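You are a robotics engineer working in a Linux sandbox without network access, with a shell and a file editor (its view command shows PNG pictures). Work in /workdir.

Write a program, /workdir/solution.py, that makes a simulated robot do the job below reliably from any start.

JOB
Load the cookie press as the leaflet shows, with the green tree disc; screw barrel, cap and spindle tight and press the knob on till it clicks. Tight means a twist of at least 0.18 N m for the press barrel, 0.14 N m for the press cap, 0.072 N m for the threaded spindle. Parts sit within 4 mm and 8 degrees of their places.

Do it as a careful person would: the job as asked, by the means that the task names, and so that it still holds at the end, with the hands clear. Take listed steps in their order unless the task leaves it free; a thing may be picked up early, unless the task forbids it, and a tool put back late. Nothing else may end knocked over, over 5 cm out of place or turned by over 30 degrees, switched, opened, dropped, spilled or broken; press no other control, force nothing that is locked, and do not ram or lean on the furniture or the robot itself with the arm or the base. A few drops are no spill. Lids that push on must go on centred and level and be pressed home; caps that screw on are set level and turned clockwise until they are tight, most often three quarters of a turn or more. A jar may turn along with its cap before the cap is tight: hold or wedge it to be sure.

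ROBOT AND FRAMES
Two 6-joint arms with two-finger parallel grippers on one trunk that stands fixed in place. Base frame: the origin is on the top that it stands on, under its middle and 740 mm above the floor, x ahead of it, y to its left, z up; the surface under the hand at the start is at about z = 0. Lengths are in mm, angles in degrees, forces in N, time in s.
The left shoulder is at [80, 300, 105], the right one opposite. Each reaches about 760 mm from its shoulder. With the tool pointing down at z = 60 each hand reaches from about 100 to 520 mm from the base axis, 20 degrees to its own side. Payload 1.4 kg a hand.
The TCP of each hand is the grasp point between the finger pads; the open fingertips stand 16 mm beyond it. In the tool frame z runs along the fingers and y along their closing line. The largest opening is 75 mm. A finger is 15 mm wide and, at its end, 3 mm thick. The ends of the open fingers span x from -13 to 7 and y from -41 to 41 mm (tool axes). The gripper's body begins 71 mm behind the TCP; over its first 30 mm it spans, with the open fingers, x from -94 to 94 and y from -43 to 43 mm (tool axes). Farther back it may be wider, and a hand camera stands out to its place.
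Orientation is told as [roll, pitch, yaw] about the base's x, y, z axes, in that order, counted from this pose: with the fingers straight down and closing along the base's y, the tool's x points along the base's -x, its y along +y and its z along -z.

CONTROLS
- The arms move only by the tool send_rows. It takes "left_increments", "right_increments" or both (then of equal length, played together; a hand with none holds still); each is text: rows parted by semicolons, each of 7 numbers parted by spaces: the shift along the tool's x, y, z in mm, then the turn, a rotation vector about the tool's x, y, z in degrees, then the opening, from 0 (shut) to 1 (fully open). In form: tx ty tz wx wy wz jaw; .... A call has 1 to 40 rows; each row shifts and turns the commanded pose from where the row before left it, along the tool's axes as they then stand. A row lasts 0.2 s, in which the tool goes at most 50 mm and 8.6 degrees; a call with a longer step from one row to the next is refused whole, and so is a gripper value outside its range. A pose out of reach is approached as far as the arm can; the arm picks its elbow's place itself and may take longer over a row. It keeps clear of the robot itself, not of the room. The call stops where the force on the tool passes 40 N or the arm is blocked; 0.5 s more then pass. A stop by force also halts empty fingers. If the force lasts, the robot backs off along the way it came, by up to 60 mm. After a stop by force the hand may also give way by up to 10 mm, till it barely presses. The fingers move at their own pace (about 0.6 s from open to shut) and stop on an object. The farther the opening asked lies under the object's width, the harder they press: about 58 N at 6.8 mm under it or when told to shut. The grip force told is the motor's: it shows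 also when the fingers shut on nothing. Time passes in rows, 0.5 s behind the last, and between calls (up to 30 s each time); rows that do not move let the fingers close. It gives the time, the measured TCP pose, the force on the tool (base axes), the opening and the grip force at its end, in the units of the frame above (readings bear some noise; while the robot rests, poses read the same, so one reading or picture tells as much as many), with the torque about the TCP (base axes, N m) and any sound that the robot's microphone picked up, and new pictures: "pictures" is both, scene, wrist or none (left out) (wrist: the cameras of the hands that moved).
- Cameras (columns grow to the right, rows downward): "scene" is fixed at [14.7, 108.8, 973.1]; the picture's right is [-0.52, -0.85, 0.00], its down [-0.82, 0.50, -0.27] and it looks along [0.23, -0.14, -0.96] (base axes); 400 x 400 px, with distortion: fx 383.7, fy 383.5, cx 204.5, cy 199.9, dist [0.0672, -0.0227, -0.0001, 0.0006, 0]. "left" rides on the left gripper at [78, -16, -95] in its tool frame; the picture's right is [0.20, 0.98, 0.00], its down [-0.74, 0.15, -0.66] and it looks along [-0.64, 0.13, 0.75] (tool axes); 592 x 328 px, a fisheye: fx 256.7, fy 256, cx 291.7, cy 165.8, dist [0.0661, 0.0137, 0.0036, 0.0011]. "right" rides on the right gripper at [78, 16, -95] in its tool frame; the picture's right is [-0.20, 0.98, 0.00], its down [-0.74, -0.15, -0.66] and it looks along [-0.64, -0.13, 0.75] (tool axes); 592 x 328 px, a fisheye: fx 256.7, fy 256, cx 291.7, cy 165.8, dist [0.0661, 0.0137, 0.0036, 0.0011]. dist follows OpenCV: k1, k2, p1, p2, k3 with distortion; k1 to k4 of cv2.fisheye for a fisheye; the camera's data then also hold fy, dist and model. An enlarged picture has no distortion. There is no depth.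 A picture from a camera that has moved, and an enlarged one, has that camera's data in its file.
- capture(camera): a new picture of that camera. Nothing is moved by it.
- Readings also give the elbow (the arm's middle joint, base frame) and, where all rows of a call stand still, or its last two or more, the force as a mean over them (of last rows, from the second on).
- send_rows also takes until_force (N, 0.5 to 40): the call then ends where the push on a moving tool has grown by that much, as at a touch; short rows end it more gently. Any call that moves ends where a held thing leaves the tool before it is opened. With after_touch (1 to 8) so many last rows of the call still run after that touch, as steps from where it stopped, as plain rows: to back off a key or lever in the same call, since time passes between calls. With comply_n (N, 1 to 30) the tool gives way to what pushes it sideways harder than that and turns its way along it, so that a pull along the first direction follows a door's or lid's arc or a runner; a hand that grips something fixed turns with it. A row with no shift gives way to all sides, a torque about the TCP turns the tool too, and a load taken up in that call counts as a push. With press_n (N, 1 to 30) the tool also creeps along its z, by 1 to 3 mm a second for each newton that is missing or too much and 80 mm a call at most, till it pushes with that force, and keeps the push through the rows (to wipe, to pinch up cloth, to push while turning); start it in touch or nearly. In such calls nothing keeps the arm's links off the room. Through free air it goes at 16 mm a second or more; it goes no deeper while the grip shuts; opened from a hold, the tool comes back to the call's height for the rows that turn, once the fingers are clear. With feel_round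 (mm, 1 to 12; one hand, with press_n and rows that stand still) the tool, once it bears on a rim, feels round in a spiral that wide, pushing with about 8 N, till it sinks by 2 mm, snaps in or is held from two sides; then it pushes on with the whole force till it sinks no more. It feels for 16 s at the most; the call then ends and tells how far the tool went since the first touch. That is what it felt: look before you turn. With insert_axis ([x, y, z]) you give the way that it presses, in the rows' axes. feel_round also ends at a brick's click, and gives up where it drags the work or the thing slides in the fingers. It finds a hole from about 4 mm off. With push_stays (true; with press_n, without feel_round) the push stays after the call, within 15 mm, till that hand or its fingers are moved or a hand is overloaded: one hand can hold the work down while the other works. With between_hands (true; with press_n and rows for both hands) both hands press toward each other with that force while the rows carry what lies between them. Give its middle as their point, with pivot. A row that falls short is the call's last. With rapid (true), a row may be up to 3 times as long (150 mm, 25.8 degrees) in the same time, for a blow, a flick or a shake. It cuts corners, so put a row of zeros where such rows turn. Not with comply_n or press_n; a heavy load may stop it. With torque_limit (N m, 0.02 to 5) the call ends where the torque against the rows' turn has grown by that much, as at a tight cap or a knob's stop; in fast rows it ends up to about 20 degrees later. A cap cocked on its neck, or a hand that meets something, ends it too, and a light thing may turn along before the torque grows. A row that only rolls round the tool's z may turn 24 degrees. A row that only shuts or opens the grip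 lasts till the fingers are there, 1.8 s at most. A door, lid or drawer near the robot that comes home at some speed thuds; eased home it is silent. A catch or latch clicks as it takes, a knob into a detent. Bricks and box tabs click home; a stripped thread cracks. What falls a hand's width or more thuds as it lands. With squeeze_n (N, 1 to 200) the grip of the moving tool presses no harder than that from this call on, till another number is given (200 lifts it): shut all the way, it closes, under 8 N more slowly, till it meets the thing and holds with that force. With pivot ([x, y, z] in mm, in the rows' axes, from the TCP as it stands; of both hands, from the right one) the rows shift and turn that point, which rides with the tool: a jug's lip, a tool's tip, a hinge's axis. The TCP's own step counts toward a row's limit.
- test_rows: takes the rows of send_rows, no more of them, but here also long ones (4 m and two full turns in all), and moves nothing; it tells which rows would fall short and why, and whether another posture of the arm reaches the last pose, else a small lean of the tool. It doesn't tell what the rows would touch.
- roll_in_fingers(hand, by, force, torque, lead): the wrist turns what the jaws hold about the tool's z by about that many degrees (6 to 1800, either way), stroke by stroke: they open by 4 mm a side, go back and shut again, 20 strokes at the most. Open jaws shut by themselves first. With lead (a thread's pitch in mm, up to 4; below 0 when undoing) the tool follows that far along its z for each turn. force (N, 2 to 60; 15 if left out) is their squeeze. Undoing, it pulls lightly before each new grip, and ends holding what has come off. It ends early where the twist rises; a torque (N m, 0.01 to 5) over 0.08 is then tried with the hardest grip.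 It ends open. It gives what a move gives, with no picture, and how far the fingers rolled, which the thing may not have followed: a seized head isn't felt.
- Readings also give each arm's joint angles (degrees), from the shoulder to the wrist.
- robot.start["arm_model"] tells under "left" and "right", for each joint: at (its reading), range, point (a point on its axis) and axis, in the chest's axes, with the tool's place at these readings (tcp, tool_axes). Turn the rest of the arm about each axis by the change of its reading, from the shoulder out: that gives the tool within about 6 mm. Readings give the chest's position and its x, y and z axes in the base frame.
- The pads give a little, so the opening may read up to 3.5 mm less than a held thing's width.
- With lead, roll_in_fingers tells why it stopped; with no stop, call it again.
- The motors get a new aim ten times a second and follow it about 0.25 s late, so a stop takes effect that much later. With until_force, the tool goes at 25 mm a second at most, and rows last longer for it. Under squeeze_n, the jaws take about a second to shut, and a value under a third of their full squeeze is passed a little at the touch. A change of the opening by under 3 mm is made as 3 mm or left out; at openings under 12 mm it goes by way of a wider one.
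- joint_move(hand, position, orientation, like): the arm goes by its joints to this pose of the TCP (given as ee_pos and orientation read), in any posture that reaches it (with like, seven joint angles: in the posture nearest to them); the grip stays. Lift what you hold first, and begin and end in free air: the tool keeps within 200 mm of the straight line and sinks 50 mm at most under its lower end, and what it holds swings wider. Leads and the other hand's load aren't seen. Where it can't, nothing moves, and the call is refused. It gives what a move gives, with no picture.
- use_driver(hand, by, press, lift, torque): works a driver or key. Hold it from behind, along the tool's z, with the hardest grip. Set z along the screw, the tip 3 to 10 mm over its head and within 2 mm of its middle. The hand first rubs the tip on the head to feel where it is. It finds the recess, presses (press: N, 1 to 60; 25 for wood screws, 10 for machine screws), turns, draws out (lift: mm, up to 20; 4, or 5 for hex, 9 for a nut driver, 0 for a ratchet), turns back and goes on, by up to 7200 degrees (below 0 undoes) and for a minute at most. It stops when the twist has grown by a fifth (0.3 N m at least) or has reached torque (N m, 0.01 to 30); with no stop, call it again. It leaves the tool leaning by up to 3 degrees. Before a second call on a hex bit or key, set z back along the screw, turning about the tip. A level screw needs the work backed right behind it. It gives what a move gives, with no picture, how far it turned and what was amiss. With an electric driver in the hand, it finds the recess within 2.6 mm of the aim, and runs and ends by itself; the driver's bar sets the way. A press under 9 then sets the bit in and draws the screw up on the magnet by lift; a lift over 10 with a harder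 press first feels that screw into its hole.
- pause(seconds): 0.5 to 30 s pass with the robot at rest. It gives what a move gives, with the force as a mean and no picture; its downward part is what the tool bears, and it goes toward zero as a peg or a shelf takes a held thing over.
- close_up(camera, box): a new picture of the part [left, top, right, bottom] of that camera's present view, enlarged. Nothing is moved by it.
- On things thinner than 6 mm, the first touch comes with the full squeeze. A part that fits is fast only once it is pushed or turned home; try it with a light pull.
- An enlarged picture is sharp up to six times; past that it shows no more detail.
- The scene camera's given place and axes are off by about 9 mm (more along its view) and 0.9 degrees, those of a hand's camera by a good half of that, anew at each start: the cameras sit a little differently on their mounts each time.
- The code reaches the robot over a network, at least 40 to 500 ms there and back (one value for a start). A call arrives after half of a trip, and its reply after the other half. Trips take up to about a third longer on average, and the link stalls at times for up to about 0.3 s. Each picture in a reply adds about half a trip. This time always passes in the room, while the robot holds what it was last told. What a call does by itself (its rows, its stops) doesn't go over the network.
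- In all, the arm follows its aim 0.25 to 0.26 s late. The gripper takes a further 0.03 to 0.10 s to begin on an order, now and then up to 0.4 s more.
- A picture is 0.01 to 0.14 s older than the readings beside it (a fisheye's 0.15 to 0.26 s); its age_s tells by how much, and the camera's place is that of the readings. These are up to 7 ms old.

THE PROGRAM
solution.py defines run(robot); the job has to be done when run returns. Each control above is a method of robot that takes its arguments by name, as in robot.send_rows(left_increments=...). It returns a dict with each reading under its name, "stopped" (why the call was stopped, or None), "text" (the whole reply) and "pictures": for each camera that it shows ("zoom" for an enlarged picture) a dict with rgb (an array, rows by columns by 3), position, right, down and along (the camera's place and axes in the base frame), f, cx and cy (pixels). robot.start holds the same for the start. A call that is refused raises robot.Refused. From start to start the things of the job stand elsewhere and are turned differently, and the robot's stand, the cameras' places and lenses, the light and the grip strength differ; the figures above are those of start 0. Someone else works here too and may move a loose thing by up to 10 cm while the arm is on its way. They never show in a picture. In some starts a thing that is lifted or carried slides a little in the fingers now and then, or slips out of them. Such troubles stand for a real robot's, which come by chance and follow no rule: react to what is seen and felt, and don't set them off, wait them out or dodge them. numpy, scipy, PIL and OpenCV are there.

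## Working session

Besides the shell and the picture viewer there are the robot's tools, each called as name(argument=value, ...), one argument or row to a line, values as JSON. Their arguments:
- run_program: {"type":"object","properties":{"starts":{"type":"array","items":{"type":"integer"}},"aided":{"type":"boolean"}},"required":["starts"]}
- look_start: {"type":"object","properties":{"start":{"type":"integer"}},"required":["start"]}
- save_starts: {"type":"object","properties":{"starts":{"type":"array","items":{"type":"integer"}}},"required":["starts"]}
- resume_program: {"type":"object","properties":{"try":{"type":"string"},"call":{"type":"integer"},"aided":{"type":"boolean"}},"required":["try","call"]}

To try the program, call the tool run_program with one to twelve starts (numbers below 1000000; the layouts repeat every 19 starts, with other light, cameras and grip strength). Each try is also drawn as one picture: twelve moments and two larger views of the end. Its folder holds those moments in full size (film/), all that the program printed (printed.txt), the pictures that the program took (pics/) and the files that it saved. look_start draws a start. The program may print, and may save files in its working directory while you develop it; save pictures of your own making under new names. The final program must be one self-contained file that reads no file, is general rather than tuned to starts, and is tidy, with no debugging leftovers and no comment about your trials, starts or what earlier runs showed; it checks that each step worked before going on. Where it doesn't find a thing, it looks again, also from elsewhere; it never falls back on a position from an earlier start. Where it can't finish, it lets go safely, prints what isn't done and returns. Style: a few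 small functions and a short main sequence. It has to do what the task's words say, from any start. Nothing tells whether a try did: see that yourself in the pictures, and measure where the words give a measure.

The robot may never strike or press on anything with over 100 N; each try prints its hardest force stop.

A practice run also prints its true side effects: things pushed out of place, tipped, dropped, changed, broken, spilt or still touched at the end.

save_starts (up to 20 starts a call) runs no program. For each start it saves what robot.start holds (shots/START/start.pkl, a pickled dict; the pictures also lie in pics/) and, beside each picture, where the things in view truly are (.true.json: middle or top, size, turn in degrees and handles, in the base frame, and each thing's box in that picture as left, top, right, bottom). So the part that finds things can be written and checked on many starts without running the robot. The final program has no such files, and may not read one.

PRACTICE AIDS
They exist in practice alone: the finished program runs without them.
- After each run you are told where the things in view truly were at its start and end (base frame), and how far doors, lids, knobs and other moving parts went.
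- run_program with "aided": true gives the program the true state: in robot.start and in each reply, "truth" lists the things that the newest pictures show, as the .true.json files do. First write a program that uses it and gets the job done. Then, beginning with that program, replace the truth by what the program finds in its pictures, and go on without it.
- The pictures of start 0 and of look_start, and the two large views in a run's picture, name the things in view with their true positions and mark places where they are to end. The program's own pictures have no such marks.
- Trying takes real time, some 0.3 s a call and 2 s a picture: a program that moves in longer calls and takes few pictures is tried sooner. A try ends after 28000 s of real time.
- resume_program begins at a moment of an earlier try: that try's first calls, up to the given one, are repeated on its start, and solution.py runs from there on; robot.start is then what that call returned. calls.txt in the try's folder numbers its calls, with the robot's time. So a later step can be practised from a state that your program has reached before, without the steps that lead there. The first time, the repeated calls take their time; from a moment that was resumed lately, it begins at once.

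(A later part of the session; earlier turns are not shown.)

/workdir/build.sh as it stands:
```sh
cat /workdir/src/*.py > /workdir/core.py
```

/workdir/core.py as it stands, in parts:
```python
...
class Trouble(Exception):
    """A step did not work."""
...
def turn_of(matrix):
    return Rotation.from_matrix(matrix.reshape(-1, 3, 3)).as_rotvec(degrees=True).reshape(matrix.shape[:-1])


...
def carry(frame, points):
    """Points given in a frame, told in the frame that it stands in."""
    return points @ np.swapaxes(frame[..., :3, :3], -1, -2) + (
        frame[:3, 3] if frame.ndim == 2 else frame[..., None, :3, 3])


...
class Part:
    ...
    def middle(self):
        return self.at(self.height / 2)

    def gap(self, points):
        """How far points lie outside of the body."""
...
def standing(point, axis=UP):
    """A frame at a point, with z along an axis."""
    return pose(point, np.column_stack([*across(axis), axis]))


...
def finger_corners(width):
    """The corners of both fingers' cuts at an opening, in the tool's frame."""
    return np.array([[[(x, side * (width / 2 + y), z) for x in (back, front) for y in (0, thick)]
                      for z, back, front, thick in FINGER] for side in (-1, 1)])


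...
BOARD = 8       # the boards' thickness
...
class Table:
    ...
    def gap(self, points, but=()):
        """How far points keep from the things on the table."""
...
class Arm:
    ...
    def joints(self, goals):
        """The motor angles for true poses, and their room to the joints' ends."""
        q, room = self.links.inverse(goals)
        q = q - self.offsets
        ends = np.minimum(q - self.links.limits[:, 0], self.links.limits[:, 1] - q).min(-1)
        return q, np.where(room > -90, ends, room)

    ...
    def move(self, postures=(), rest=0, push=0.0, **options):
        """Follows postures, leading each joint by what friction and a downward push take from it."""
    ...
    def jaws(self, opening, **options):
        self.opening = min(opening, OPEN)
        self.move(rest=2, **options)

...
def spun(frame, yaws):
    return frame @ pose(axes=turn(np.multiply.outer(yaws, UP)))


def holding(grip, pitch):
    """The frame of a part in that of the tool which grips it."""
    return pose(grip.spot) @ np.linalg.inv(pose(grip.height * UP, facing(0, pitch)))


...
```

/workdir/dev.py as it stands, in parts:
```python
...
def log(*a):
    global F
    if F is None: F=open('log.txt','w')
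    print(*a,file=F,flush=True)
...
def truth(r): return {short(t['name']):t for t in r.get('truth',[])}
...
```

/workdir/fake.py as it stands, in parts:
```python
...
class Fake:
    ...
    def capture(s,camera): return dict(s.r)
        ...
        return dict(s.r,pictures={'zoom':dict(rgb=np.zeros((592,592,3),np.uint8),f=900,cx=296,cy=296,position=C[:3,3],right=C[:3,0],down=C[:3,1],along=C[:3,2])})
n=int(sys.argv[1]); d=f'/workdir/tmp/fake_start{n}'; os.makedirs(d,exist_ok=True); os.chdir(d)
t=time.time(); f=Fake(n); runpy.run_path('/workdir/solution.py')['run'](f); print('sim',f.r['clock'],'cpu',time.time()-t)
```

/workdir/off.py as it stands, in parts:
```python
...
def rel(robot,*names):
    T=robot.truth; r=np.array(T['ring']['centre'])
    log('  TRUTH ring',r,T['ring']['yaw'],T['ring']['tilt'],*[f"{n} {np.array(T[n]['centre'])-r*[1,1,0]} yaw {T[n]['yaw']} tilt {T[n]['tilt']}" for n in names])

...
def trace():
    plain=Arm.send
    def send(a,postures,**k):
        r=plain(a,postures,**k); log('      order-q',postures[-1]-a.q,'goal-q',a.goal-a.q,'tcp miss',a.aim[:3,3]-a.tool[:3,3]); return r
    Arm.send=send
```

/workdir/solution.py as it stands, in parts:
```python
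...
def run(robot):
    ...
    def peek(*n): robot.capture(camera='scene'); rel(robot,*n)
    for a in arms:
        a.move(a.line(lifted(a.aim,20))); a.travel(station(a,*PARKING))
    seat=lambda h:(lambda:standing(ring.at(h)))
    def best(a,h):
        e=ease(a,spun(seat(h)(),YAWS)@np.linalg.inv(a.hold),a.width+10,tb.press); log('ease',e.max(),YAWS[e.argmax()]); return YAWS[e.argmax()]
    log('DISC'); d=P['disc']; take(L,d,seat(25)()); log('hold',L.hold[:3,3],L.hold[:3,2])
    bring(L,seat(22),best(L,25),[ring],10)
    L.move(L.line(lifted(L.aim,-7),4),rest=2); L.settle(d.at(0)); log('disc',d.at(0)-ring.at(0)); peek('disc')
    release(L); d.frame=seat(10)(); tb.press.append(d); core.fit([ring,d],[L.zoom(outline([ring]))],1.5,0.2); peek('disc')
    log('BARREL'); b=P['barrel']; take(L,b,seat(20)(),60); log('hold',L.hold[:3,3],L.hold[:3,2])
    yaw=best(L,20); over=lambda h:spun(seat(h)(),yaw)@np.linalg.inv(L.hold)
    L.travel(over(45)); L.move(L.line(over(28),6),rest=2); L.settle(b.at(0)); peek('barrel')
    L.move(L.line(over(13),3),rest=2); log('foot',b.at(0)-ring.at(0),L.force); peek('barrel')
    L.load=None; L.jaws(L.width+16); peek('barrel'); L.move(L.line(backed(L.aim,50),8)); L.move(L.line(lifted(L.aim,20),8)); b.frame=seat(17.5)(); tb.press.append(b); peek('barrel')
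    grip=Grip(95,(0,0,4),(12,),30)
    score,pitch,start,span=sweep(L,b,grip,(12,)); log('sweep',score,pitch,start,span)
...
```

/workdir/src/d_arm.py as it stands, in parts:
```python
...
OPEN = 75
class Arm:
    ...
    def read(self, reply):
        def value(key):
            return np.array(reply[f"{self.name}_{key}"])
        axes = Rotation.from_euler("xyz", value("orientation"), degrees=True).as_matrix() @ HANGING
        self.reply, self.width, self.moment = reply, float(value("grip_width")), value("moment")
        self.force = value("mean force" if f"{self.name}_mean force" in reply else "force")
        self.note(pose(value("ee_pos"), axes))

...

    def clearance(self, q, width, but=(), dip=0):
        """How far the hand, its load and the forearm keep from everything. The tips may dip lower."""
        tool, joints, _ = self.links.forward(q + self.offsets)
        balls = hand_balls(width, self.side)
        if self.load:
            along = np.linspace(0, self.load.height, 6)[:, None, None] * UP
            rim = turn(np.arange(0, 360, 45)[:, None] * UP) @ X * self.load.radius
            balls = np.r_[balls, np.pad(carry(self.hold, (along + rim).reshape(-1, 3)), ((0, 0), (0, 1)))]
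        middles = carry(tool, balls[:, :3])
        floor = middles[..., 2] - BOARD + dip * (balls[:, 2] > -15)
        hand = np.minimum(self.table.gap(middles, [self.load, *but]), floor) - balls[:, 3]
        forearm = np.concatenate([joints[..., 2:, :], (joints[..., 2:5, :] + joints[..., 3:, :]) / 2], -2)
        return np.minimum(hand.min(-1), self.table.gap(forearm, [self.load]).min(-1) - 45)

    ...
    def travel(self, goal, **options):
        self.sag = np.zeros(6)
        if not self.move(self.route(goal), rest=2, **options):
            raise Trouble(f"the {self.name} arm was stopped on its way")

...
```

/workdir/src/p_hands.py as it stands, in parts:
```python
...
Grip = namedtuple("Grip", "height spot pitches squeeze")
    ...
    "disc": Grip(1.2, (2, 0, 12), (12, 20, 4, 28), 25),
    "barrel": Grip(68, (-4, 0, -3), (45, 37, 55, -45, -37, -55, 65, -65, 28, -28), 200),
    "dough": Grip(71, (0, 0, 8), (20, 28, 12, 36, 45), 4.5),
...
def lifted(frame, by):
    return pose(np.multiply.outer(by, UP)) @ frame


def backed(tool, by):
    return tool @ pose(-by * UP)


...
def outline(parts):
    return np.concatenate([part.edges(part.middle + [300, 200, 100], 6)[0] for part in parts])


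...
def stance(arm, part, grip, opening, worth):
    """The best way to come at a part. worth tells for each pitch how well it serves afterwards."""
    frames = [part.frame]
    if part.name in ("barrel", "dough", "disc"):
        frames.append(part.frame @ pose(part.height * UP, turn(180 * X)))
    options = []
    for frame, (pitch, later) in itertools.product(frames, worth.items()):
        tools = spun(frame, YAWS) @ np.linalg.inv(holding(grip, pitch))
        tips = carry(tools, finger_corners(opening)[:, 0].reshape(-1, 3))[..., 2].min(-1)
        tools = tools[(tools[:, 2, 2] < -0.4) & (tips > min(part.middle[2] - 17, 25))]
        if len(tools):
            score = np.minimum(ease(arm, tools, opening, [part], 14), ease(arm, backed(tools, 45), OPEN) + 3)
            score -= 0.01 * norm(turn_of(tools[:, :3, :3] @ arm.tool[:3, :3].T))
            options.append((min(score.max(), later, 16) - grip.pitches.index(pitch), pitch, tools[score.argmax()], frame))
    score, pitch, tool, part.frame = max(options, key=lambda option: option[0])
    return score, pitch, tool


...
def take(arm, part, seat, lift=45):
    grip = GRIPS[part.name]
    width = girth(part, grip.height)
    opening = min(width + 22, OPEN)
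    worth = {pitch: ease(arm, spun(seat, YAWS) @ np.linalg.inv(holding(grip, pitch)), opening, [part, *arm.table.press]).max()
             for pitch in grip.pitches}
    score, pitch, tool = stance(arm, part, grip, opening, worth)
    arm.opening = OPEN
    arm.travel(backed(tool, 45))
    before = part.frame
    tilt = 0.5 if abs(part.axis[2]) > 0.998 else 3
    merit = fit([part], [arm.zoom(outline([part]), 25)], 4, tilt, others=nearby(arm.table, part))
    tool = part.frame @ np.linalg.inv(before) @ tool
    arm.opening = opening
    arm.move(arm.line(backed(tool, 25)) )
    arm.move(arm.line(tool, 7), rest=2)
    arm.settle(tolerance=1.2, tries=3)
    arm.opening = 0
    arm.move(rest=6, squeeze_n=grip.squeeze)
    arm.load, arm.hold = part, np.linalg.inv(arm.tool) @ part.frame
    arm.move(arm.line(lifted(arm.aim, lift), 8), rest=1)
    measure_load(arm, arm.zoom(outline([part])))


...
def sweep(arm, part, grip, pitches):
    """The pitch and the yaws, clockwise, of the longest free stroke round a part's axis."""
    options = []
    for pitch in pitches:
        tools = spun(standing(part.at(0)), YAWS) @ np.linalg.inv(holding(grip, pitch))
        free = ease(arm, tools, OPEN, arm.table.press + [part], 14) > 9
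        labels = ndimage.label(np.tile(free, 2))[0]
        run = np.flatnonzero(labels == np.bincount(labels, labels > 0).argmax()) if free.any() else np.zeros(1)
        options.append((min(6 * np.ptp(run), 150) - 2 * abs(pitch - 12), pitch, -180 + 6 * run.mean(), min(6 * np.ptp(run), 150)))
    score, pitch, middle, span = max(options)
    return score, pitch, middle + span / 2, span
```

```bash
cd /workdir && python - <<'E'
p='/workdir/src/p_hands.py'; s=open(p).read()
s=s.replace("""tips = carry(tools, finger_corners(opening)[:, 0].reshape(-1, 3))[..., 2].min(-1)
        tools = tools[(tools[:, 2, 2] < -0.4) & (tips > min(part.middle[2] - 17, 25))]""","""tools = tools[tools[:, 2, 2] < -0.3]""")
s=s.replace("[part], 14), ease","[part], True), ease").replace("[part], 14) > 9","[part], True) > 9").replace("but=(), dip=0","but=(), dip=False")
s=s.replace("Grip(68, (-4, 0, -3)","Grip(68, (-2, 0, 2)")
s=s.replace("""    arm.opening = OPEN
    arm.travel(backed(tool, 45))""","""    if score + grip.pitches.index(pitch) < 5:
        raise Trouble(f"no room to grip the {part.name}")
    arm.opening = OPEN
    arm.travel(backed(tool, 45))""")
s=s.replace("""    arm.opening = opening
""","""    tips = carry(tool, finger_corners(opening)[:, 0].reshape(-1, 3))[:, 2].min()
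    tool = lifted(tool, max(min(outline([part])[:, 2].min(), BOARD + 5) + 2 - tips, 0))
    arm.opening = opening
""")
s=s.replace("min(width + 22, OPEN)","min(width + 18, OPEN)")
open(p,'w').write(s)
p='/workdir/src/d_arm.py'; s=open(p).read()
s=s.replace("but=(), dip=0","but=(), dip=False")
s=s.replace("""        floor = middles[..., 2] - BOARD + dip * (balls[:, 2] > -15)
        hand = np.minimum(self.table.gap(middles, [self.load, *but]), floor) - balls[:, 3]
""","""        floor = middles[..., 2] - BOARD - balls[:, 3]
        floor = np.where(dip & (balls[:, 2] > -15), 2 * floor + 10, floor)
        hand = np.minimum(self.table.gap(middles, [self.load, *but]) - balls[:, 3], floor)
""")
open(p,'w').write(s)
E
sh build.sh; sed -i 's/lifted(L.aim,-7)/lifted(L.aim,-4)/' solution.py;  OMP_NUM_THREADS=1 python fake.py 2 | tail -5; grep -A6 BARREL tmp/fake_start2/log.txt | cut -c1-200
```

```text
MARK barrel_in 43
MARK barrel_tight 121
sim 168.70000000000002 cpu 3.718531370162964
BARREL
 #24 34.300000000000004 l n15  [303.31, 136.04, 68.03] [23.78, -42.98, -22.27] F [-1.2, -0.5, -0.5] [-0.05, 0.0, 0.0] w 75.0 0.1  ['']
      order-q [-0.13 -0.23  0.17 -0.4   0.47  0.51] goal-q [-0.01 -0.   -0.    0.   -0.01 -0.01] tcp miss [-0.   -0.    0.01]
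  fit f025_08_barrel 0.0 at [402.  117.2  32.6] moved [ 0.  0. -0.] tilt 89.4 by 0.0
 #26 35.400000000000006 l n2  [316.9, 138.0, 54.75] [23.76, -42.8, -22.15] F [-1.2, -0.5, -0.5] [-0.05, 0.0, 0.0] w 65.025 0.1  ['']
      order-q [-0.12  0.22  0.18 -0.41 -0.49 -0.53] goal-q [-0.   -0.01  0.01 -0.01 -0.01 -0.01] tcp miss [-0.   -0.01  0.  ]
 #27 37.300000000000004 l n6  [333.94, 140.37, 37.13] [23.72, -42.61, -22.02] F [-1.2, -0.5, -0.5] [-0.05, 0.0, 0.0] w 65.025 0.1  ['']
```

run_program(
  starts=[2],
  aided=true,
)

```text
start 2: the program ran to its end; ended at 192 s after 135 calls; force stops 0; side effects: none; picture: runs/016_start2/film.png
truly, at the start (base frame, mm): press nose ring middle [235.0, -29.0, 11.0], turned -80.0 degrees; tree disc middle [235.0, 160.0, 23.0], turned -90.0 degrees; chilled dough log middle [335.0, 205.0, 47.0], turned -90.0 degrees; piston middle [186.0, -138.0, 19.0], turned 134.0 degrees; press barrel middle [351.0, 135.0, 32.0], turned 89.0 degrees; press cap middle [356.0, -181.0, 21.0], turned -130.0 degrees; threaded spindle middle [327.0, -247.0, 62.0], turned -89.0 degrees; press knob middle [245.0, -216.0, 18.0], turned -45.0 degrees; parts board middle [275.0, -198.0, 18.0], turned -89.0 degrees; star disc middle [235.0, 222.0, 23.0], turned -90.0 degrees; disc board middle [290.0, 160.0, 11.0], turned -90.0 degrees; cross disc middle [235.0, 98.0, 23.0], turned -90.0 degrees; leaflet middle [534.0, -17.0, 133.0], turned -94.0 degrees
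truly, at the end (base frame, mm): press nose ring middle [235.0, -24.0, 11.0], turned -71.0 degrees; tree disc middle [235.0, -24.0, 11.0], turned -43.0 degrees; chilled dough log middle [335.0, 205.0, 47.0], turned -90.0 degrees; piston middle [186.0, -138.0, 19.0], turned 134.0 degrees; press barrel middle [235.0, -24.0, 65.0], turned -103.0 degrees; press cap middle [356.0, -181.0, 21.0], turned -130.0 degrees; threaded spindle middle [327.0, -247.0, 62.0], turned -89.0 degrees; press knob middle [245.0, -216.0, 18.0], turned -45.0 degrees; cross disc middle [235.0, 98.0, 23.0], turned -90.0 degrees; parts board middle [275.0, -198.0, 18.0], turned -89.0 degrees; disc board middle [290.0, 160.0, 11.0], turned -90.0 degrees; star disc middle [235.0, 222.0, 23.0], turned -90.0 degrees; leaflet middle [534.0, -17.0, 133.0], turned -94.0 degrees
MARK barrel_in 57
MARK barrel_tight 135
```

```bash
cd /workdir && grep -v order-q runs/016_start2/log.txt | sed -n '/BARREL/,$p' | sed "s/{'torque_limit': 0.35}/TL/; s/TRUTH ring/T/" | cut -c1-250
```

```text
BARREL
 #32 46.0 l n15  [302.0, 135.9, 66.6] [23.9, -42.5, -22.5] F [2.2, -3.21, 0.62] [0.05, 0.1, -0.12] w 74.8 0.1  
  fit f033_08_barrel 0.46 at [406.5 120.6  31.9] moved [ 4.5  3.1 -0.6] tilt 89.3 by 0.4
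 #34 47.9 l n2  [320.8, 144.1, 51.8] [23.7, -42.4, -21.6] F [-2.4, 1.9, 0.3] [0.09, 0.0, 0.1] w 64.4 0.1  
 #35 49.7 l n6  [337.6, 145.2, 36.2] [23.7, -42.4, -21.6] F [-0.87, -0.96, 2.78] [0.07, -0.03, 0.08] w 64.4 0.0  
 #36 50.9 l n3  [337.8, 144.4, 35.3] [23.6, -42.3, -21.7] F [-2.51, 2.99, -0.74] [0.1, -0.01, 0.07] w 64.4 0.0  
 #37 52.0 l n3  [338.8, 142.6, 35.7] [22.8, -42.6, -20.7] F [-3.16, 3.82, -0.46] [0.09, -0.01, 0.02] w 64.4 0.1  
 #38 54.2 l n7 {'squeeze_n': 200} [338.8, 142.2, 35.8] [22.7, -42.6, -20.7] F [-2.44, 2.87, -0.19] [0.09, -0.03, 0.01] w 46.8 57.4  
 #39 56.6 l n9  [337.9, 142.5, 95.8] [22.5, -42.6, -20.7] F [0.2, 0.4, -5.3] [0.02, -0.07, 0.0] w 46.8 57.1  
  fit f040_09_barrel 0.41 at [406.5 121.9  90.5] moved [ 0.8 -0.2 -0.9] tilt 88.9 by 1.0
hold [-48.86   1.27  51.33] [ 0.7  -0.01 -0.71]
ease 18.903137888203215 60.0
 #41 62.7 l n23  [235.2, -25.1, 109.7] [-2.1, 40.0, 44.6] F [-4.17, 1.87, -1.33] [0.04, -0.14, -0.06] w 46.8 57.9  
 #42 64.2 l n5  [235.1, -24.9, 92.9] [-2.2, 40.2, 44.7] F [-0.56, 0.42, 1.59] [0.09, -0.01, -0.01] w 46.8 58.0  
 #43 65.4 l n3  [232.9, -26.3, 94.0] [-2.5, 40.4, 44.2] F [4.26, -1.2, -0.91] [0.08, -0.05, -0.08] w 46.8 58.1  
 #44 66.6 l n3  [234.9, -26.3, 94.3] [-2.2, 41.1, 44.8] F [-2.43, 0.74, -1.08] [0.06, -0.11, -0.04] w 46.8 57.9  
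 #45 67.7 l n3  [232.0, -27.6, 96.9] [-2.4, 41.0, 44.4] F [2.43, -0.31, -3.06] [-0.02, -0.15, -0.05] w 46.8 57.4  
 #46 68.9 l n3  [233.7, -26.4, 96.1] [-2.5, 41.1, 44.4] F [-4.0, 1.57, -0.91] [0.07, -0.03, 0.04] w 46.8 58.0  
  T [235. -29.  11.] -80.0 0 barrel [-1.  2. 84.] yaw 72.0 tilt 2
 #48 70.9 l n7  [234.2, -25.6, 81.8] [-2.5, 41.6, 44.6] F [0.27, -0.92, 2.04] [0.17, 0.02, 0.07] w 46.8 57.3  
foot [ 0.25  0.7  14.08] [ 0.27 -0.92  2.04]
  T [235. -26.  11.] -81.0 1 barrel [-1.  0. 70.] yaw 73.0 tilt 1
 #50 72.4 l n3  [233.7, -25.8, 80.7] [-2.5, 41.6, 44.4] F [-4.38, 2.24, 0.49] [0.11, -0.01, 0.03] w 62.7 0.0  
  T [235. -26.  11.] -81.0 0 barrel [ 0.  0. 69.] yaw 73.0 tilt 0
 #52 74.4 l n7  [256.4, 0.0, 117.8] [-2.7, 41.9, 44.4] F [-3.3, 1.1, -1.5] [-0.04, 0.04, 0.06] w 62.7 0.1  
 #53 75.6 l n3  [256.4, -0.2, 139.0] [-2.7, 42.0, 44.0] F [0.5, -0.1, -3.0] [-0.05, 0.04, 0.05] w 62.7 0.1  
  T [235. -26.  11.] -81.0 0 barrel [ 0.  0. 69.] yaw 73.0 tilt 0
sweep 150 12 12.0 150
 #55 79.6 l n14  [237.7, -24.7, 154.7] [2.8, -14.6, 8.5] F [-2.33, 5.06, -3.01] [-0.08, 0.05, -0.01] w 74.6 0.0  
  fit f056_10_barrel 0.42 at [234.1 -35.8  19.8] moved [ 2.2  1.9 -3.7] tilt 0.2 by 0.2
 #57 81.9 l n7  [242.1, -21.8, 118.4] [2.9, -14.8, 8.9] F [2.68, -7.14, 2.29] [0.01, 0.09, 0.02] w 74.6 0.0  
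MARK barrel_in 57
 #58 84.2 l n3 {'squeeze_n': 30} [242.4, -21.4, 118.0] [2.9, -14.9, 8.5] F [2.07, -5.51, 1.69] [0.06, 0.1, 0.02] w 46.2 28.9  
 #59 85.6 l n4  [242.7, -22.5, 116.2] [3.0, -14.9, 8.5] F [-3.0, 4.2, 4.6] [-0.23, -0.04, 0.07] w 46.2 28.0  
  T [235. -26.  11.] -81.0 0 barrel [ 1.  0. 69.] yaw 72.0 tilt 0
 #61 87.8 l n8 TL [242.6, -23.5, 116.2] [4.2, -12.1, -39.9] F [2.4, -2.0, 11.8] [-0.19, 0.08, 0.1] w 46.2 28.1  
  T [236. -26.  11.] -81.0 0 barrel [-1.  0. 69.] yaw 23.0 tilt 0
 #63 90.1 l n8 TL [244.8, -24.8, 115.7] [2.8, -9.7, -89.7] F [-1.4, 3.2, 8.3] [-0.15, 0.15, 0.13] w 46.2 28.2  
  T [236. -26.  11.] -82.0 0 barrel [-1.  0. 69.] yaw -27.0 tilt 0
 #65 92.3 l n8 TL [245.3, -27.3, 115.7] [0.3, -8.8, -139.7] F [-1.3, 3.9, 6.3] [0.01, 0.0, 0.08] w 46.2 27.9  
  T [236. -26.  11.] -82.0 0 barrel [ 0.  0. 68.] yaw -77.0 tilt 0
 #67 93.5 l n2  [243.5, -26.0, 117.1] [0.1, -8.6, -141.2] F [4.0, -6.4, 2.5] [-0.04, 0.04, 0.08] w 46.2 27.5  
 #68 94.8 l n3  [243.3, -26.8, 117.7] [0.1, -8.6, -141.3] F [-0.78, 2.86, -2.46] [0.01, -0.02, 0.03] w 62.2 0.1  
  T [233. -23.  11.] -82.0 0 barrel [ 0.  0. 68.] yaw -79.0 tilt 0
 #70 100.5 l n25  [241.1, -21.6, 117.4] [2.9, -14.7, 8.3] F [-2.8, 7.7, -2.7] [-0.04, 0.03, -0.04] w 62.2 0.0  
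 #71 102.5 l n3 {'squeeze_n': 30} [241.3, -21.2, 117.3] [3.2, -14.6, 8.6] F [-2.2, 4.32, 0.17] [-0.05, 0.02, -0.02] w 46.8 28.6  
 #72 103.8 l n4  [240.7, -21.3, 116.0] [3.5, -14.6, 8.5] F [-1.8, 5.5, 9.2] [-0.31, -0.03, -0.07] w 46.8 28.7  
  T [234. -24.  11.] -82.0 0 barrel [ 0. -1. 68.] yaw -78.0 tilt 0
 #74 106.0 l n8 TL [241.8, -21.5, 116.1] [4.3, -12.0, -39.9] F [1.6, -3.0, 10.4] [-0.22, 0.03, 0.12] w 46.8 28.9  
  T [234. -24.  11.] -82.0 0 barrel [ 0. -1. 68.] yaw -127.0 tilt 0
 #76 108.3 l n8 TL [243.3, -23.5, 115.5] [2.7, -9.4, -89.6] F [-3.0, 4.6, 5.9] [-0.15, -0.12, 0.08] w 46.8 28.6  
  T [234. -24.  11.] -82.0 0 barrel [ 0.  0. 67.] yaw -178.0 tilt 0
 #78 110.5 l n8 TL [243.2, -26.2, 115.3] [0.0, -8.4, -139.8] F [-2.3, 5.6, 5.6] [-0.17, -0.12, 0.07] w 46.8 28.7  
  T [234. -24.  11.] -83.0 0 barrel [ 0.  0. 67.] yaw 132.0 tilt 0
 #80 111.6 l n2  [243.5, -26.8, 116.8] [0.1, -8.5, -141.0] F [-3.5, 5.1, 0.2] [-0.02, -0.11, 0.1] w 46.8 28.6  
 #81 112.9 l n3  [243.6, -26.4, 117.0] [0.1, -8.5, -141.1] F [2.29, -4.2, 0.8] [0.03, -0.07, 0.04] w 61.7 0.2  
  T [234. -25.  11.] -83.0 0 barrel [ 0.  0. 67.] yaw 131.0 tilt 0
 #83 118.6 l n25  [240.9, -22.4, 116.3] [3.0, -14.8, 8.4] F [-3.6, 7.8, -2.6] [-0.12, 0.07, -0.03] w 61.7 0.1  
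 #84 120.3 l n3 {'squeeze_n': 30} [240.7, -22.0, 116.4] [3.1, -14.9, 8.9] F [-2.69, 5.44, -0.96] [-0.06, 0.06, -0.05] w 46.6 25.6  
 #85 121.7 l n4  [241.7, -20.8, 115.4] [3.4, -14.9, 9.0] F [-1.5, 0.8, 9.5] [-0.09, -0.12, 0.0] w 46.6 25.9  
  T [234. -25.  11.] -82.0 0 barrel [ 0.  0. 67.] yaw 132.0 tilt 0
 #87 124.0 l n8 TL [241.8, -22.4, 115.1] [4.4, -12.0, -40.0] F [0.3, -2.3, 7.9] [-0.12, 0.01, 0.08] w 46.6 26.3  
  T [234. -25.  11.] -82.0 0 barrel [ 0.  0. 67.] yaw 83.0 tilt 0
 #89 126.2 l n8 TL [243.3, -24.3, 114.9] [2.6, -9.2, -89.7] F [-4.1, 4.8, 4.4] [-0.09, -0.1, 0.1] w 46.6 25.8  
  T [234. -25.  11.] -83.0 0 barrel [ 0.  0. 66.] yaw 33.0 tilt 0
 #91 128.4 l n8 TL [243.0, -27.1, 114.7] [-0.1, -8.6, -139.7] F [-3.3, 4.6, 5.0] [-0.14, -0.18, 0.06] w 46.6 26.1  
  T [234. -25.  11.] -83.0 0 barrel [ 0.  0. 66.] yaw -17.0 tilt 0
 #93 129.5 l n2  [242.5, -27.0, 116.3] [-0.1, -8.6, -141.0] F [1.2, -1.8, -0.9] [-0.03, -0.03, 0.05] w 46.6 26.4  
 #94 130.8 l n3  [242.7, -27.1, 116.3] [-0.1, -8.6, -141.1] F [-0.93, 1.81, -2.5] [-0.02, -0.03, 0.02] w 61.5 0.0  
  T [233. -24.  11.] -83.0 0 barrel [ 0.  0. 66.] yaw -18.0 tilt 0
 #96 136.5 l n25  [241.5, -21.8, 116.5] [2.9, -14.6, 8.5] F [-4.0, 7.0, -3.8] [-0.06, 0.07, -0.02] w 61.5 0.1  
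 #97 138.4 l n3 {'squeeze_n': 30} [241.1, -21.0, 116.3] [3.2, -15.0, 8.7] F [-0.81, 2.32, 0.55] [-0.03, 0.03, -0.08] w 46.2 29.1  
 #98 139.8 l n4  [241.7, -20.1, 115.4] [3.4, -15.0, 8.8] F [1.7, -3.8, 14.4] [-0.06, 0.12, -0.09] w 46.2 29.1  
  T [233. -25.  11.] -83.0 0 barrel [ 0.  0. 66.] yaw -18.0 tilt 0
 #100 142.2 l n8 TL [241.7, -23.1, 115.8] [4.3, -12.3, -40.0] F [3.2, -3.5, 9.5] [-0.14, 0.15, 0.1] w 46.2 29.8  
  T [233. -25.  11.] -83.0 0 barrel [ 0.  0. 65.] yaw -67.0 tilt 0
 #102 144.4 l n8 TL [242.0, -26.0, 115.1] [2.9, -9.6, -89.3] F [-1.6, 1.4, 8.8] [0.02, 0.12, 0.21] w 46.2 29.1  
  T [232. -25.  11.] -88.0 0 barrel [ 0.  0. 65.] yaw -117.0 tilt 0
 #104 146.7 l n8 TL [243.0, -26.3, 115.1] [0.1, -8.3, -139.2] F [-2.4, 3.9, 4.8] [-0.11, 0.0, 0.1] w 46.2 28.9  
  T [235. -23.  11.] -136.0 0 barrel [ 0.  0. 65.] yaw -167.0 tilt 0
 #106 147.7 l n2  [244.2, -26.7, 116.4] [0.3, -8.3, -141.1] F [2.2, -3.2, 1.9] [-0.03, -0.04, 0.08] w 46.1 29.1  
 #107 149.1 l n3  [243.5, -25.9, 115.3] [0.1, -8.3, -141.2] F [2.98, -5.25, 2.33] [0.04, -0.06, 0.04] w 62.1 0.1  
  T [236. -23.  11.] -137.0 0 barrel [ 0.  0. 65.] yaw -169.0 tilt 0
 #109 154.7 l n25  [240.8, -21.7, 116.0] [2.9, -14.7, 8.5] F [-2.9, 5.2, -3.7] [-0.11, 0.03, -0.06] w 62.1 0.0  
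 #110 156.7 l n3 {'squeeze_n': 30} [240.8, -21.2, 116.1] [3.0, -14.7, 8.7] F [-1.53, 2.09, -0.44] [-0.08, 0.01, -0.05] w 46.8 26.6  
 #111 158.0 l n4  [239.5, -20.8, 114.7] [3.4, -14.7, 8.6] F [1.7, -2.6, 12.5] [-0.21, 0.02, -0.01] w 46.8 25.8  
  T [236. -24.  11.] -137.0 0 barrel [ 0.  0. 65.] yaw -168.0 tilt 0
 #113 160.7 l n8 TL [245.0, -25.7, 113.4] [4.2, -12.9, -40.3] F [0.0, 0.5, 5.3] [-0.1, -0.08, 0.13] w 46.8 26.1  
  T [240. -30.  11.] 176.0 0 barrel [ 0.  0. 65.] yaw 144.0 tilt 0
 #115 162.9 l n8 TL [242.3, -25.2, 113.1] [2.7, -9.3, -89.4] F [-2.4, 6.3, 1.5] [-0.17, -0.05, 0.08] w 46.8 26.1  
  T [233. -29.  11.] 126.0 0 barrel [ 0.  0. 65.] yaw 95.0 tilt 0
 #117 165.2 l n8 TL [244.4, -26.9, 112.9] [-0.1, -8.0, -139.6] F [-2.4, 4.5, 2.7] [-0.14, -0.09, 0.12] w 46.8 26.3  
  T [233. -27.  11.] 77.0 0 barrel [ 0.  0. 65.] yaw 45.0 tilt 0
 #119 166.2 l n2  [244.0, -26.9, 114.1] [0.2, -8.1, -141.2] F [3.9, -7.3, 1.2] [0.01, -0.09, 0.03] w 46.8 25.8  
 #120 167.6 l n3  [243.8, -26.5, 115.3] [0.3, -8.1, -141.2] F [3.96, -6.62, 1.87] [0.0, -0.03, -0.03] w 61.9 0.1  
  T [233. -27.  11.] 76.0 0 barrel [ 0.  0. 65.] yaw 44.0 tilt 0
 #122 173.2 l n25  [240.5, -22.8, 115.4] [2.7, -14.7, 8.6] F [-1.3, 2.1, 0.4] [-0.03, 0.04, -0.05] w 61.9 0.0  
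 #123 175.0 l n3 {'squeeze_n': 30} [240.9, -21.9, 115.0] [3.1, -14.8, 8.9] F [-1.49, 2.94, -0.51] [-0.03, 0.05, -0.02] w 46.4 26.1  
 #124 176.3 l n4  [239.9, -22.0, 113.8] [3.3, -14.8, 8.7] F [1.8, -3.5, 12.7] [-0.06, 0.15, -0.07] w 46.4 25.6  
  T [233. -26.  11.] 76.0 0 barrel [ 0.  0. 65.] yaw 44.0 tilt 0
 #126 179.0 l n8 TL [242.2, -25.8, 113.6] [3.9, -12.8, -39.5] F [3.2, -5.4, 8.6] [0.08, 0.0, 0.13] w 46.2 28.4  
  T [233. -28.  11.] 30.0 0 barrel [ 0.  0. 65.] yaw -2.0 tilt 0
 #128 181.2 l n8 TL [242.4, -26.9, 113.4] [2.7, -9.9, -89.3] F [1.6, -4.6, 10.1] [-0.07, -0.01, 0.18] w 46.2 28.3  
  T [233. -27.  11.] -20.0 0 barrel [ 0.  0. 65.] yaw -52.0 tilt 0
 #130 183.6 l n8 TL [242.6, -27.1, 113.7] [0.1, -8.4, -140.0] F [-2.3, 5.2, 4.5] [-0.14, -0.08, 0.09] w 46.2 28.4  
  T [234. -24.  11.] -70.0 0 barrel [ 0.  0. 65.] yaw -102.0 tilt 0
 #132 184.8 l n2  [243.1, -27.3, 114.7] [0.3, -8.4, -141.0] F [2.4, -4.7, 0.4] [-0.01, -0.08, 0.09] w 46.2 27.8  
 #133 186.1 l n3  [242.7, -26.5, 115.0] [0.0, -8.5, -141.0] F [-1.0, 1.57, -2.78] [0.02, -0.07, 0.02] w 62.2 0.1  
  T [235. -24.  11.] -71.0 0 barrel [ 0.  0. 65.] yaw -103.0 tilt 0
 #135 191.8 l n25  [239.5, -22.4, 115.3] [3.0, -15.0, 8.7] F [-1.0, 3.1, -1.7] [-0.08, 0.06, -0.04] w 62.2 0.2  
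MARK barrel_tight 135
```

```bash
cd /workdir
cat > solution.py <<'E'
import sys; sys.path.insert(0,'/workdir')
from off import *
def run(robot):
    robot,arms,tb=resume(robot,'016_start2/barrel_tight'); trace(); L,R=arms; P=tb.parts; ring=P['ring']; b=P['barrel']
    def peek(*n): robot.capture(camera='scene'); rel(robot,*n)
    peek('barrel'); log(robot.truth['barrel'],robot.truth['ring'])
    grip=Grip(95,(0,0,4),(12,),30); start=12
    at=lambda y:spun(standing(b.at(0)),y)@np.linalg.inv(holding(grip,12))
    def arc(a,c,n): return L.joints(at(np.linspace(a,c,n+1)[1:]))[0]
    for k in range(3): L.move(arc(start-12*k,start-12*k-12,6),rest=3)
    L.move(arc(start-36,start,6),rest=1)
    for push,lim in ((12,0.1),(20,0.15),(28,0.2),(28,0.3)):
        log('PUSH',push); L.jaws(0,squeeze_n=200); L.move(rest=4,push=np.linspace(0,push,5)); y=start
        for k in range(4):
            L.move(arc(y,y-12,6),push=push,rest=3*(k%2)); y-=12
        peek('barrel')
        ok=L.move(arc(y,y-36,18),push=push,torque_limit=lim); y-=36; peek('barrel')
        L.move(rest=1); L.jaws(62); y=turn_of(L.aim[:3,:3]@at(0)[:3,:3].T)[2]; L.move(arc(y,start,16),rest=2); log('miss',L.goal-L.q)
E
python - <<'E'
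p='/workdir/fake.py'; s=open(p).read()
s=s.replace("n=int(sys.argv[1]);","""import off
_resume=off.resume
def resume(robot,path):
    r,arms,tb=_resume(robot,path)
    for a in arms: robot.cmd[a.name]=[a.order,a.links,a.q]; robot.r[a.name+'_ee_pos']=a.reading[:3,3].tolist(); robot.r[a.name+'_orientation']=Rotation.from_matrix(a.reading[:3,:3]@HANGING).as_euler('xyz',degrees=True).tolist()
    return r,arms,tb
off.resume=resume
n=int(sys.argv[1]);""")
open(p,'w').write(s)
E
OMP_NUM_THREADS=1 python fake.py 2 | tail -5
```

```text
sim 100.79999999999997 cpu 0.24479389190673828
```

resume_program(
  try="016_start2",
  call=135,
  aided=true,
)

```text
start 2: the program ran to its end; ended at 291 s after 53 calls; force stops 0; side effects: none; picture: runs/017_start2/film.png
truly, at the start (base frame, mm): press nose ring middle [235.0, -29.0, 11.0], turned -80.0 degrees; tree disc middle [235.0, 160.0, 23.0], turned -90.0 degrees; chilled dough log middle [335.0, 205.0, 47.0], turned -90.0 degrees; piston middle [186.0, -138.0, 19.0], turned 134.0 degrees; press barrel middle [351.0, 135.0, 32.0], turned 89.0 degrees; press cap middle [356.0, -181.0, 21.0], turned -130.0 degrees; threaded spindle middle [327.0, -247.0, 62.0], turned -89.0 degrees; press knob middle [245.0, -216.0, 18.0], turned -45.0 degrees; parts board middle [275.0, -198.0, 18.0], turned -89.0 degrees; star disc middle [235.0, 222.0, 23.0], turned -90.0 degrees; disc board middle [290.0, 160.0, 11.0], turned -90.0 degrees; cross disc middle [235.0, 98.0, 23.0], turned -90.0 degrees; leaflet middle [534.0, -17.0, 133.0], turned -94.0 degrees
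truly, at the end (base frame, mm): press nose ring middle [227.0, -21.0, 11.0], turned -43.0 degrees; tree disc middle [226.0, -21.0, 11.0], turned -17.0 degrees; chilled dough log middle [335.0, 205.0, 47.0], turned -90.0 degrees; piston middle [186.0, -138.0, 19.0], turned 134.0 degrees; press barrel middle [227.0, -21.0, 65.0], turned -78.0 degrees; press cap middle [356.0, -181.0, 21.0], turned -130.0 degrees; threaded spindle middle [327.0, -247.0, 62.0], turned -89.0 degrees; press knob middle [245.0, -216.0, 18.0], turned -45.0 degrees; cross disc middle [235.0, 98.0, 23.0], turned -90.0 degrees; parts board middle [275.0, -198.0, 18.0], turned -89.0 degrees; disc board middle [290.0, 160.0, 11.0], turned -90.0 degrees; star disc middle [235.0, 222.0, 23.0], turned -90.0 degrees; leaflet middle [534.0, -17.0, 133.0], turned -94.0 degrees
```

```bash
cd /workdir && cat runs/017_start2/log.txt | sed "s/TRUTH ring/T/" | awk '/order-q/{sub(/goal-q.*/,""); printf "%s\n",$0; next} {printf "%s ",$0} /T \[|PUSH|miss|name/{print ""}' | sed 's/  */ /g; s/ l n/ n/' | cut -c1-420
```

```text
 T [235. -24. 11.] -71.0 0 barrel [ 0. 0. 65.] yaw -103.0 tilt 0 
{'name': 'press barrel', 'centre': [235.0, -24.0, 65.0], 'size': [47.0, 47.0, 105.0], 'yaw': -103.0, 'tilt': 0, 'foot_top_z': [12.0, 117.0]} {'name': 'press nose ring', 'centre': [235.0, -24.0, 11.0], 'size': [56.0, 56.0, 22.0], 'yaw': -71.0, 'tilt': 0, 'foot_top_z': [0.0, 22.0]} 
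 #137 194.2 n9 [240.2, -22.1, 114.6] [3.5, -14.6, -3.1] F [4.06, -7.15, 2.36] [0.07, -0.05, 0.06] w 62.2 0.0 order-q [-0.49 0.02 -1.01 0.38 -0.72 -1.28] 
 #138 196.6 n9 [241.5, -22.9, 115.1] [4.0, -14.0, -15.3] F [2.31, -3.69, 0.85] [0.05, -0.04, 0.07] w 62.2 0.0 order-q [-0.46 -0.24 -0.56 0.26 -0.74 -1.01] 
 #139 198.9 n9 [240.2, -22.4, 114.5] [4.4, -13.3, -27.5] F [3.53, -6.97, 1.91] [0.1, -0.02, 0.08] w 62.2 0.1 order-q [-0.46 0.07 -1.14 0.51 -0.8 -0.99] 
 #140 200.9 n7 [240.1, -22.5, 115.2] [3.2, -15.0, 8.6] F [-1.3, 1.1, -0.5] [-0.09, 0.06, -0.03] w 62.2 0.0 order-q [-0.46 0.08 -0.66 0.62 0.28 -0. ] 
PUSH 12 
 #141 202.3 n3 {'squeeze_n': 200} [239.8, -22.5, 115.2] [3.2, -15.0, 8.8] F [-0.98, 1.85, 0.49] [-0.05, 0.01, -0.05] w 46.2 57.8 order-q [-0.49 0.09 -0.67 0.56 0.27 -0.25] 
 #142 203.8 n5 [239.9, -21.4, 114.2] [3.2, -15.0, 9.0] F [0.5, -3.3, 12.7] [-0.3, -0.04, -0.06] w 46.2 57.8 order-q [-0.4 1.01 -0.71 1.03 0.81 -0.35] 
 #143 205.6 n6 [240.6, -22.7, 114.2] [3.3, -14.6, -2.0] F [1.0, -4.3, 11.5] [-0.04, -0.01, 0.2] w 46.2 57.7 order-q [-0.41 0.62 -0.46 0.64 -0.2 -2.28] 
 #144 208.0 n9 [241.7, -23.9, 114.0] [3.6, -14.1, -14.0] F [1.99, -4.02, 12.74] [-0.13, 0.01, 0.24] w 46.2 57.7 order-q [-0.39 0.49 -0.33 0.99 -0.25 -2.18] 
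 #145 209.7 n6 [241.6, -25.3, 114.3] [3.7, -13.6, -26.2] F [2.6, -2.1, 8.8] [-0.1, 0.09, 0.17] w 46.2 57.3 order-q [-0.27 0.56 -0.37 1.38 -0.22 -2.01] 
 #146 212.1 n9 [241.9, -27.6, 114.5] [4.0, -13.3, -38.6] F [0.45, 0.61, 7.19] [-0.12, 0.12, 0.09] w 46.2 57.7 order-q [-0.53 0.45 -0.21 1.76 -0.49 -1.8 ] 
 T [236. -32. 11.] -118.0 0 barrel [ 0. 0. 65.] yaw -150.0 tilt 0 
 #148 217.6 n18 {'torque_limit': 0.1} [240.8, -29.7, 114.6] [3.2, -11.6, -74.2] F [2.3, -3.3, 9.7] [-0.09, 0.1, 0.17] w 46.2 58.0 order-q [-0.48 0.7 -0.56 3.04 0.11 -2.05] 
 T [232. -35. 11.] -154.0 0 barrel [ 0. 0. 65.] yaw 174.0 tilt 0 
 #150 218.6 n2 [241.5, -28.6, 115.6] [3.2, -11.6, -75.2] F [1.8, -4.6, 0.8] [-0.18, -0.04, 0.05] w 46.2 58.1 order-q [-0.33 0.2 -1.12 2.32 0.44 -0.93] 
 #151 219.9 n3 [239.6, -24.8, 115.9] [3.1, -10.6, -75.3] F [3.41, -6.65, 1.79] [-0.06, 0.04, 0.01] w 62.2 0.1 order-q [-0.38 0.2 -1.04 1.24 0.34 -0.84] 
 #152 224.1 n18 [239.3, -22.9, 115.1] [2.8, -14.8, 8.5] F [-2.36, 4.07, -1.42] [-0.07, 0.05, -0.08] w 62.2 0.0 order-q [-0.45 0.41 -1.14 1.12 0.61 0.2 ] 
miss [-0.33 0.18 -0.97 0.72 0.13 -0.32] 
PUSH 20 
 #153 225.5 n3 {'squeeze_n': 200} [239.9, -22.7, 115.0] [2.8, -14.9, 9.0] F [-2.79, 4.12, -0.01] [-0.01, -0.02, -0.05] w 46.6 57.9 order-q [-0.39 0.38 -1.11 1.04 0.49 -0.25] 
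 #154 227.0 n5 [240.2, -23.1, 112.6] [3.0, -14.9, 9.1] F [-0.3, -0.3, 17.5] [0.08, 0.16, -0.07] w 46.4 57.6 order-q [-0.41 1.25 -0.42 1.54 1.34 -0.42] 
 #155 228.8 n6 [238.7, -22.9, 112.8] [3.4, -14.2, -1.7] F [1.3, -2.8, 16.9] [-0.15, 0.09, 0.27] w 46.4 56.9 order-q [-0.54 0.95 -0.24 0.69 0.4 -2.77] 
 #156 231.2 n9 [240.4, -21.9, 112.7] [4.0, -13.6, -14.4] F [-0.13, -0.44, 15.14] [-0.37, 0.1, 0.19] w 46.4 56.9 order-q [-0.38 0.93 -0.25 0.99 0.18 -1.87] 
 #157 233.1 n6 [241.0, -23.9, 112.7] [4.2, -13.4, -26.0] F [1.8, 0.5, 13.7] [-0.21, 0.16, 0.23] w 46.4 57.3 order-q [-0.37 0.92 -0.24 1.5 -0.32 -2.38] 
 #158 235.4 n9 [242.5, -25.5, 112.2] [4.2, -13.1, -38.3] F [-1.12, 1.09, 14.55] [-0.32, 0.07, 0.23] w 46.4 57.1 order-q [-0.34 1.03 -0.54 2.39 -0.44 -1.94] 
 T [234. -28. 11.] 161.0 0 barrel [ 0. 0. 65.] yaw 128.0 tilt 0 
 #160 239.7 n18 {'torque_limit': 0.15} [241.1, -27.1, 112.2] [3.3, -10.8, -73.6] F [-1.7, 2.0, 11.4] [-0.23, -0.03, 0.21] w 46.2 56.9 order-q [-0.36 0.9 -0.38 3.09 -0.3 -2.49] 
 T [232. -28. 11.] 126.0 0 barrel [ 0. 0. 65.] yaw 93.0 tilt 0 
 #162 240.7 n2 [240.5, -23.5, 114.9] [3.4, -10.1, -75.1] F [-1.9, 0.7, -2.8] [-0.07, -0.04, 0.08] w 46.2 56.1 order-q [-0.34 -0.05 -0.92 0.95 -0.09 -0.97] 
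 #163 242.1 n3 [240.2, -23.6, 115.0] [3.4, -10.1, -75.2] F [0.71, -0.69, -1.03] [-0.08, 0.03, 0.01] w 62.2 0.1 order-q [-0.39 -0.04 -0.92 0.94 -0.08 -0.92] 
 #164 246.2 n18 [239.1, -22.1, 114.4] [2.9, -14.9, 8.7] F [-2.23, 3.72, -1.27] [-0.08, 0.07, -0.05] w 62.2 0.1 order-q [-0.47 0.53 -1.46 1.2 0.47 -0.05] 
miss [-0.35 0.3 -1.29 0.8 -0.01 -0.57] 
PUSH 28 
 #165 247.6 n3 {'squeeze_n': 200} [238.7, -21.0, 114.5] [3.2, -14.9, 8.6] F [-3.25, 5.97, -0.36] [-0.04, 0.01, -0.03] w 45.9 57.7 order-q [-0.49 0.52 -1.44 0.92 0.37 -0.04] 
 #166 249.2 n5 [238.5, -20.0, 111.0] [4.3, -14.6, 8.4] F [-2.1, 1.7, 22.7] [-0.66, -0.14, -0.06] w 45.9 57.8 order-q [-0.48 1.29 0.11 0.68 1.56 -0.11] 
 #167 250.9 n6 [240.5, -19.0, 111.1] [4.2, -14.2, -1.8] F [-0.8, -1.5, 22.8] [-0.33, 0.04, 0.33] w 45.9 58.3 order-q [-0.19 1.38 -0.26 0.68 0.36 -2.49] 
 #168 253.3 n9 [241.2, -20.3, 111.0] [4.4, -13.6, -14.0] F [1.35, -1.42, 23.41] [-0.03, 0.12, 0.33] w 45.9 58.1 order-q [-0.27 1.33 -0.21 1.25 0.17 -2.23] 
 #169 255.1 n6 [241.3, -20.7, 111.4] [4.6, -13.0, -25.9] F [1.3, 0.2, 23.6] [-0.41, 0.28, 0.25] w 45.9 58.2 order-q [-0.13 1.47 -0.32 1.61 -0.17 -2.32] 
 #170 257.4 n9 [241.9, -24.8, 111.1] [4.4, -12.6, -37.9] F [1.38, -1.2, 22.09] [-0.06, 0.16, 0.3] w 45.9 58.3 order-q [-0.35 1.14 0.06 2.25 -0.33 -2.39] 
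 T [235. -29. 11.] 80.0 0 barrel [ 0. 0. 65.] yaw 46.0 tilt 0 
 #172 262.2 n18 {'torque_limit': 0.2} [241.8, -27.2, 111.8] [3.4, -10.9, -73.2] F [1.3, -0.3, 19.9] [-0.44, 0.13, 0.34] w 45.9 58.2 order-q [-0.3 1.37 -0.14 3.68 -0.5 -2.83] 
 T [234. -31. 11.] 44.0 0 barrel [ 0. 0. 65.] yaw 10.0 tilt 0 
 #174 263.2 n2 [240.9, -25.3, 115.5] [3.6, -10.6, -75.2] F [-0.5, 3.3, -2.4] [-0.1, 0.0, 0.09] w 45.9 58.3 order-q [-0.45 0.06 -0.95 1.4 -0.18 -1. ] 
 #175 264.6 n3 [239.8, -25.1, 115.6] [3.6, -10.4, -75.3] F [1.94, -2.88, 1.65] [-0.08, 0.01, 0.05] w 61.9 0.2 order-q [-0.61 0.03 -0.88 1.17 -0.23 -1.05] 
 #176 268.8 n18 [239.4, -22.7, 114.2] [2.7, -14.9, 8.8] F [-3.03, 5.81, -2.17] [-0.07, 0.03, -0.04] w 61.9 0.0 order-q [-0.45 0.55 -1.54 1.43 0.53 -0.07] 
miss [-0.33 0.32 -1.37 1.03 0.05 -0.59] 
PUSH 28 
 #177 270.1 n3 {'squeeze_n': 200} [239.3, -22.2, 114.4] [3.0, -14.9, 8.8] F [-0.55, 0.97, 0.86] [-0.07, 0.04, -0.09] w 46.2 58.7 order-q [-0.47 0.38 -1.26 1.02 0.43 -0.17] 
 #178 271.7 n5 [238.1, -20.3, 110.3] [4.1, -14.7, 9.1] F [-1.0, 1.7, 22.9] [-0.62, 0.08, 0.06] w 46.2 58.2 order-q [-0.55 1.43 -0.24 0.91 1.52 -0.86] 
 #179 273.5 n6 [239.5, -21.9, 111.1] [3.7, -14.6, -1.6] F [-0.2, 1.9, 21.3] [-0.34, 0.08, 0.35] w 46.1 57.4 order-q [-0.58 1.48 -0.39 1.21 0.23 -2.96] 
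 #180 275.8 n9 [242.0, -22.6, 110.6] [4.0, -14.0, -13.7] F [-0.24, 0.39, 21.24] [-0.33, 0.05, 0.34] w 46.1 57.0 order-q [-0.33 1.3 -0.26 1.82 0.1 -2.51] 
 #181 277.6 n6 [241.9, -24.9, 110.8] [4.4, -13.8, -25.9] F [1.6, 1.9, 19.6] [-0.42, 0.36, 0.18] w 46.1 57.1 order-q [-0.49 1.28 -0.2 2.39 -0.52 -2.6 ] 
 #182 280.0 n9 [242.4, -27.4, 110.7] [4.2, -13.3, -38.0] F [1.85, -0.38, 20.54] [-0.27, 0.26, 0.29] w 46.1 56.9 order-q [-0.52 1.27 -0.22 3.12 -0.45 -2.4 ] 
 T [236. -31. 11.] -5.0 0 barrel [-1. 0. 65.] yaw -40.0 tilt 0 
 #184 284.2 n18 {'torque_limit': 0.3} [240.6, -31.6, 111.0] [3.2, -11.6, -73.3] F [0.3, 0.1, 18.9] [-0.08, 0.13, 0.24] w 46.1 57.4 order-q [-0.62 1.24 -0.14 4.46 -0.23 -3.07] 
 T [232. -35. 11.] -41.0 0 barrel [ 0. 0. 65.] yaw -76.0 tilt 0 
 #186 285.2 n2 [238.8, -24.4, 114.6] [3.0, -10.1, -75.3] F [2.0, -4.6, -0.8] [-0.09, 0.04, 0.04] w 46.1 57.1 order-q [-0.47 -0.13 -0.87 0.89 0.32 -0.9 ] 
 #187 286.7 n3 [238.3, -23.6, 114.8] [3.0, -10.1, -75.3] F [0.9, -1.49, -1.62] [-0.06, 0.05, 0.01] w 62.1 0.1 order-q [-0.48 0.09 -1.13 0.93 0.31 -0.91] 
 #188 290.8 n18 [239.4, -23.0, 113.3] [3.1, -15.1, 8.7] F [-3.24, 6.97, -2.97] [-0.07, 0.07, -0.04] w 62.1 0.0 order-q [-0.61 0.18 -1.23 1.16 0.21 -0.24] 
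miss [-0.49 -0.05 -1.06 0.76 -0.27 -0.76] 
```

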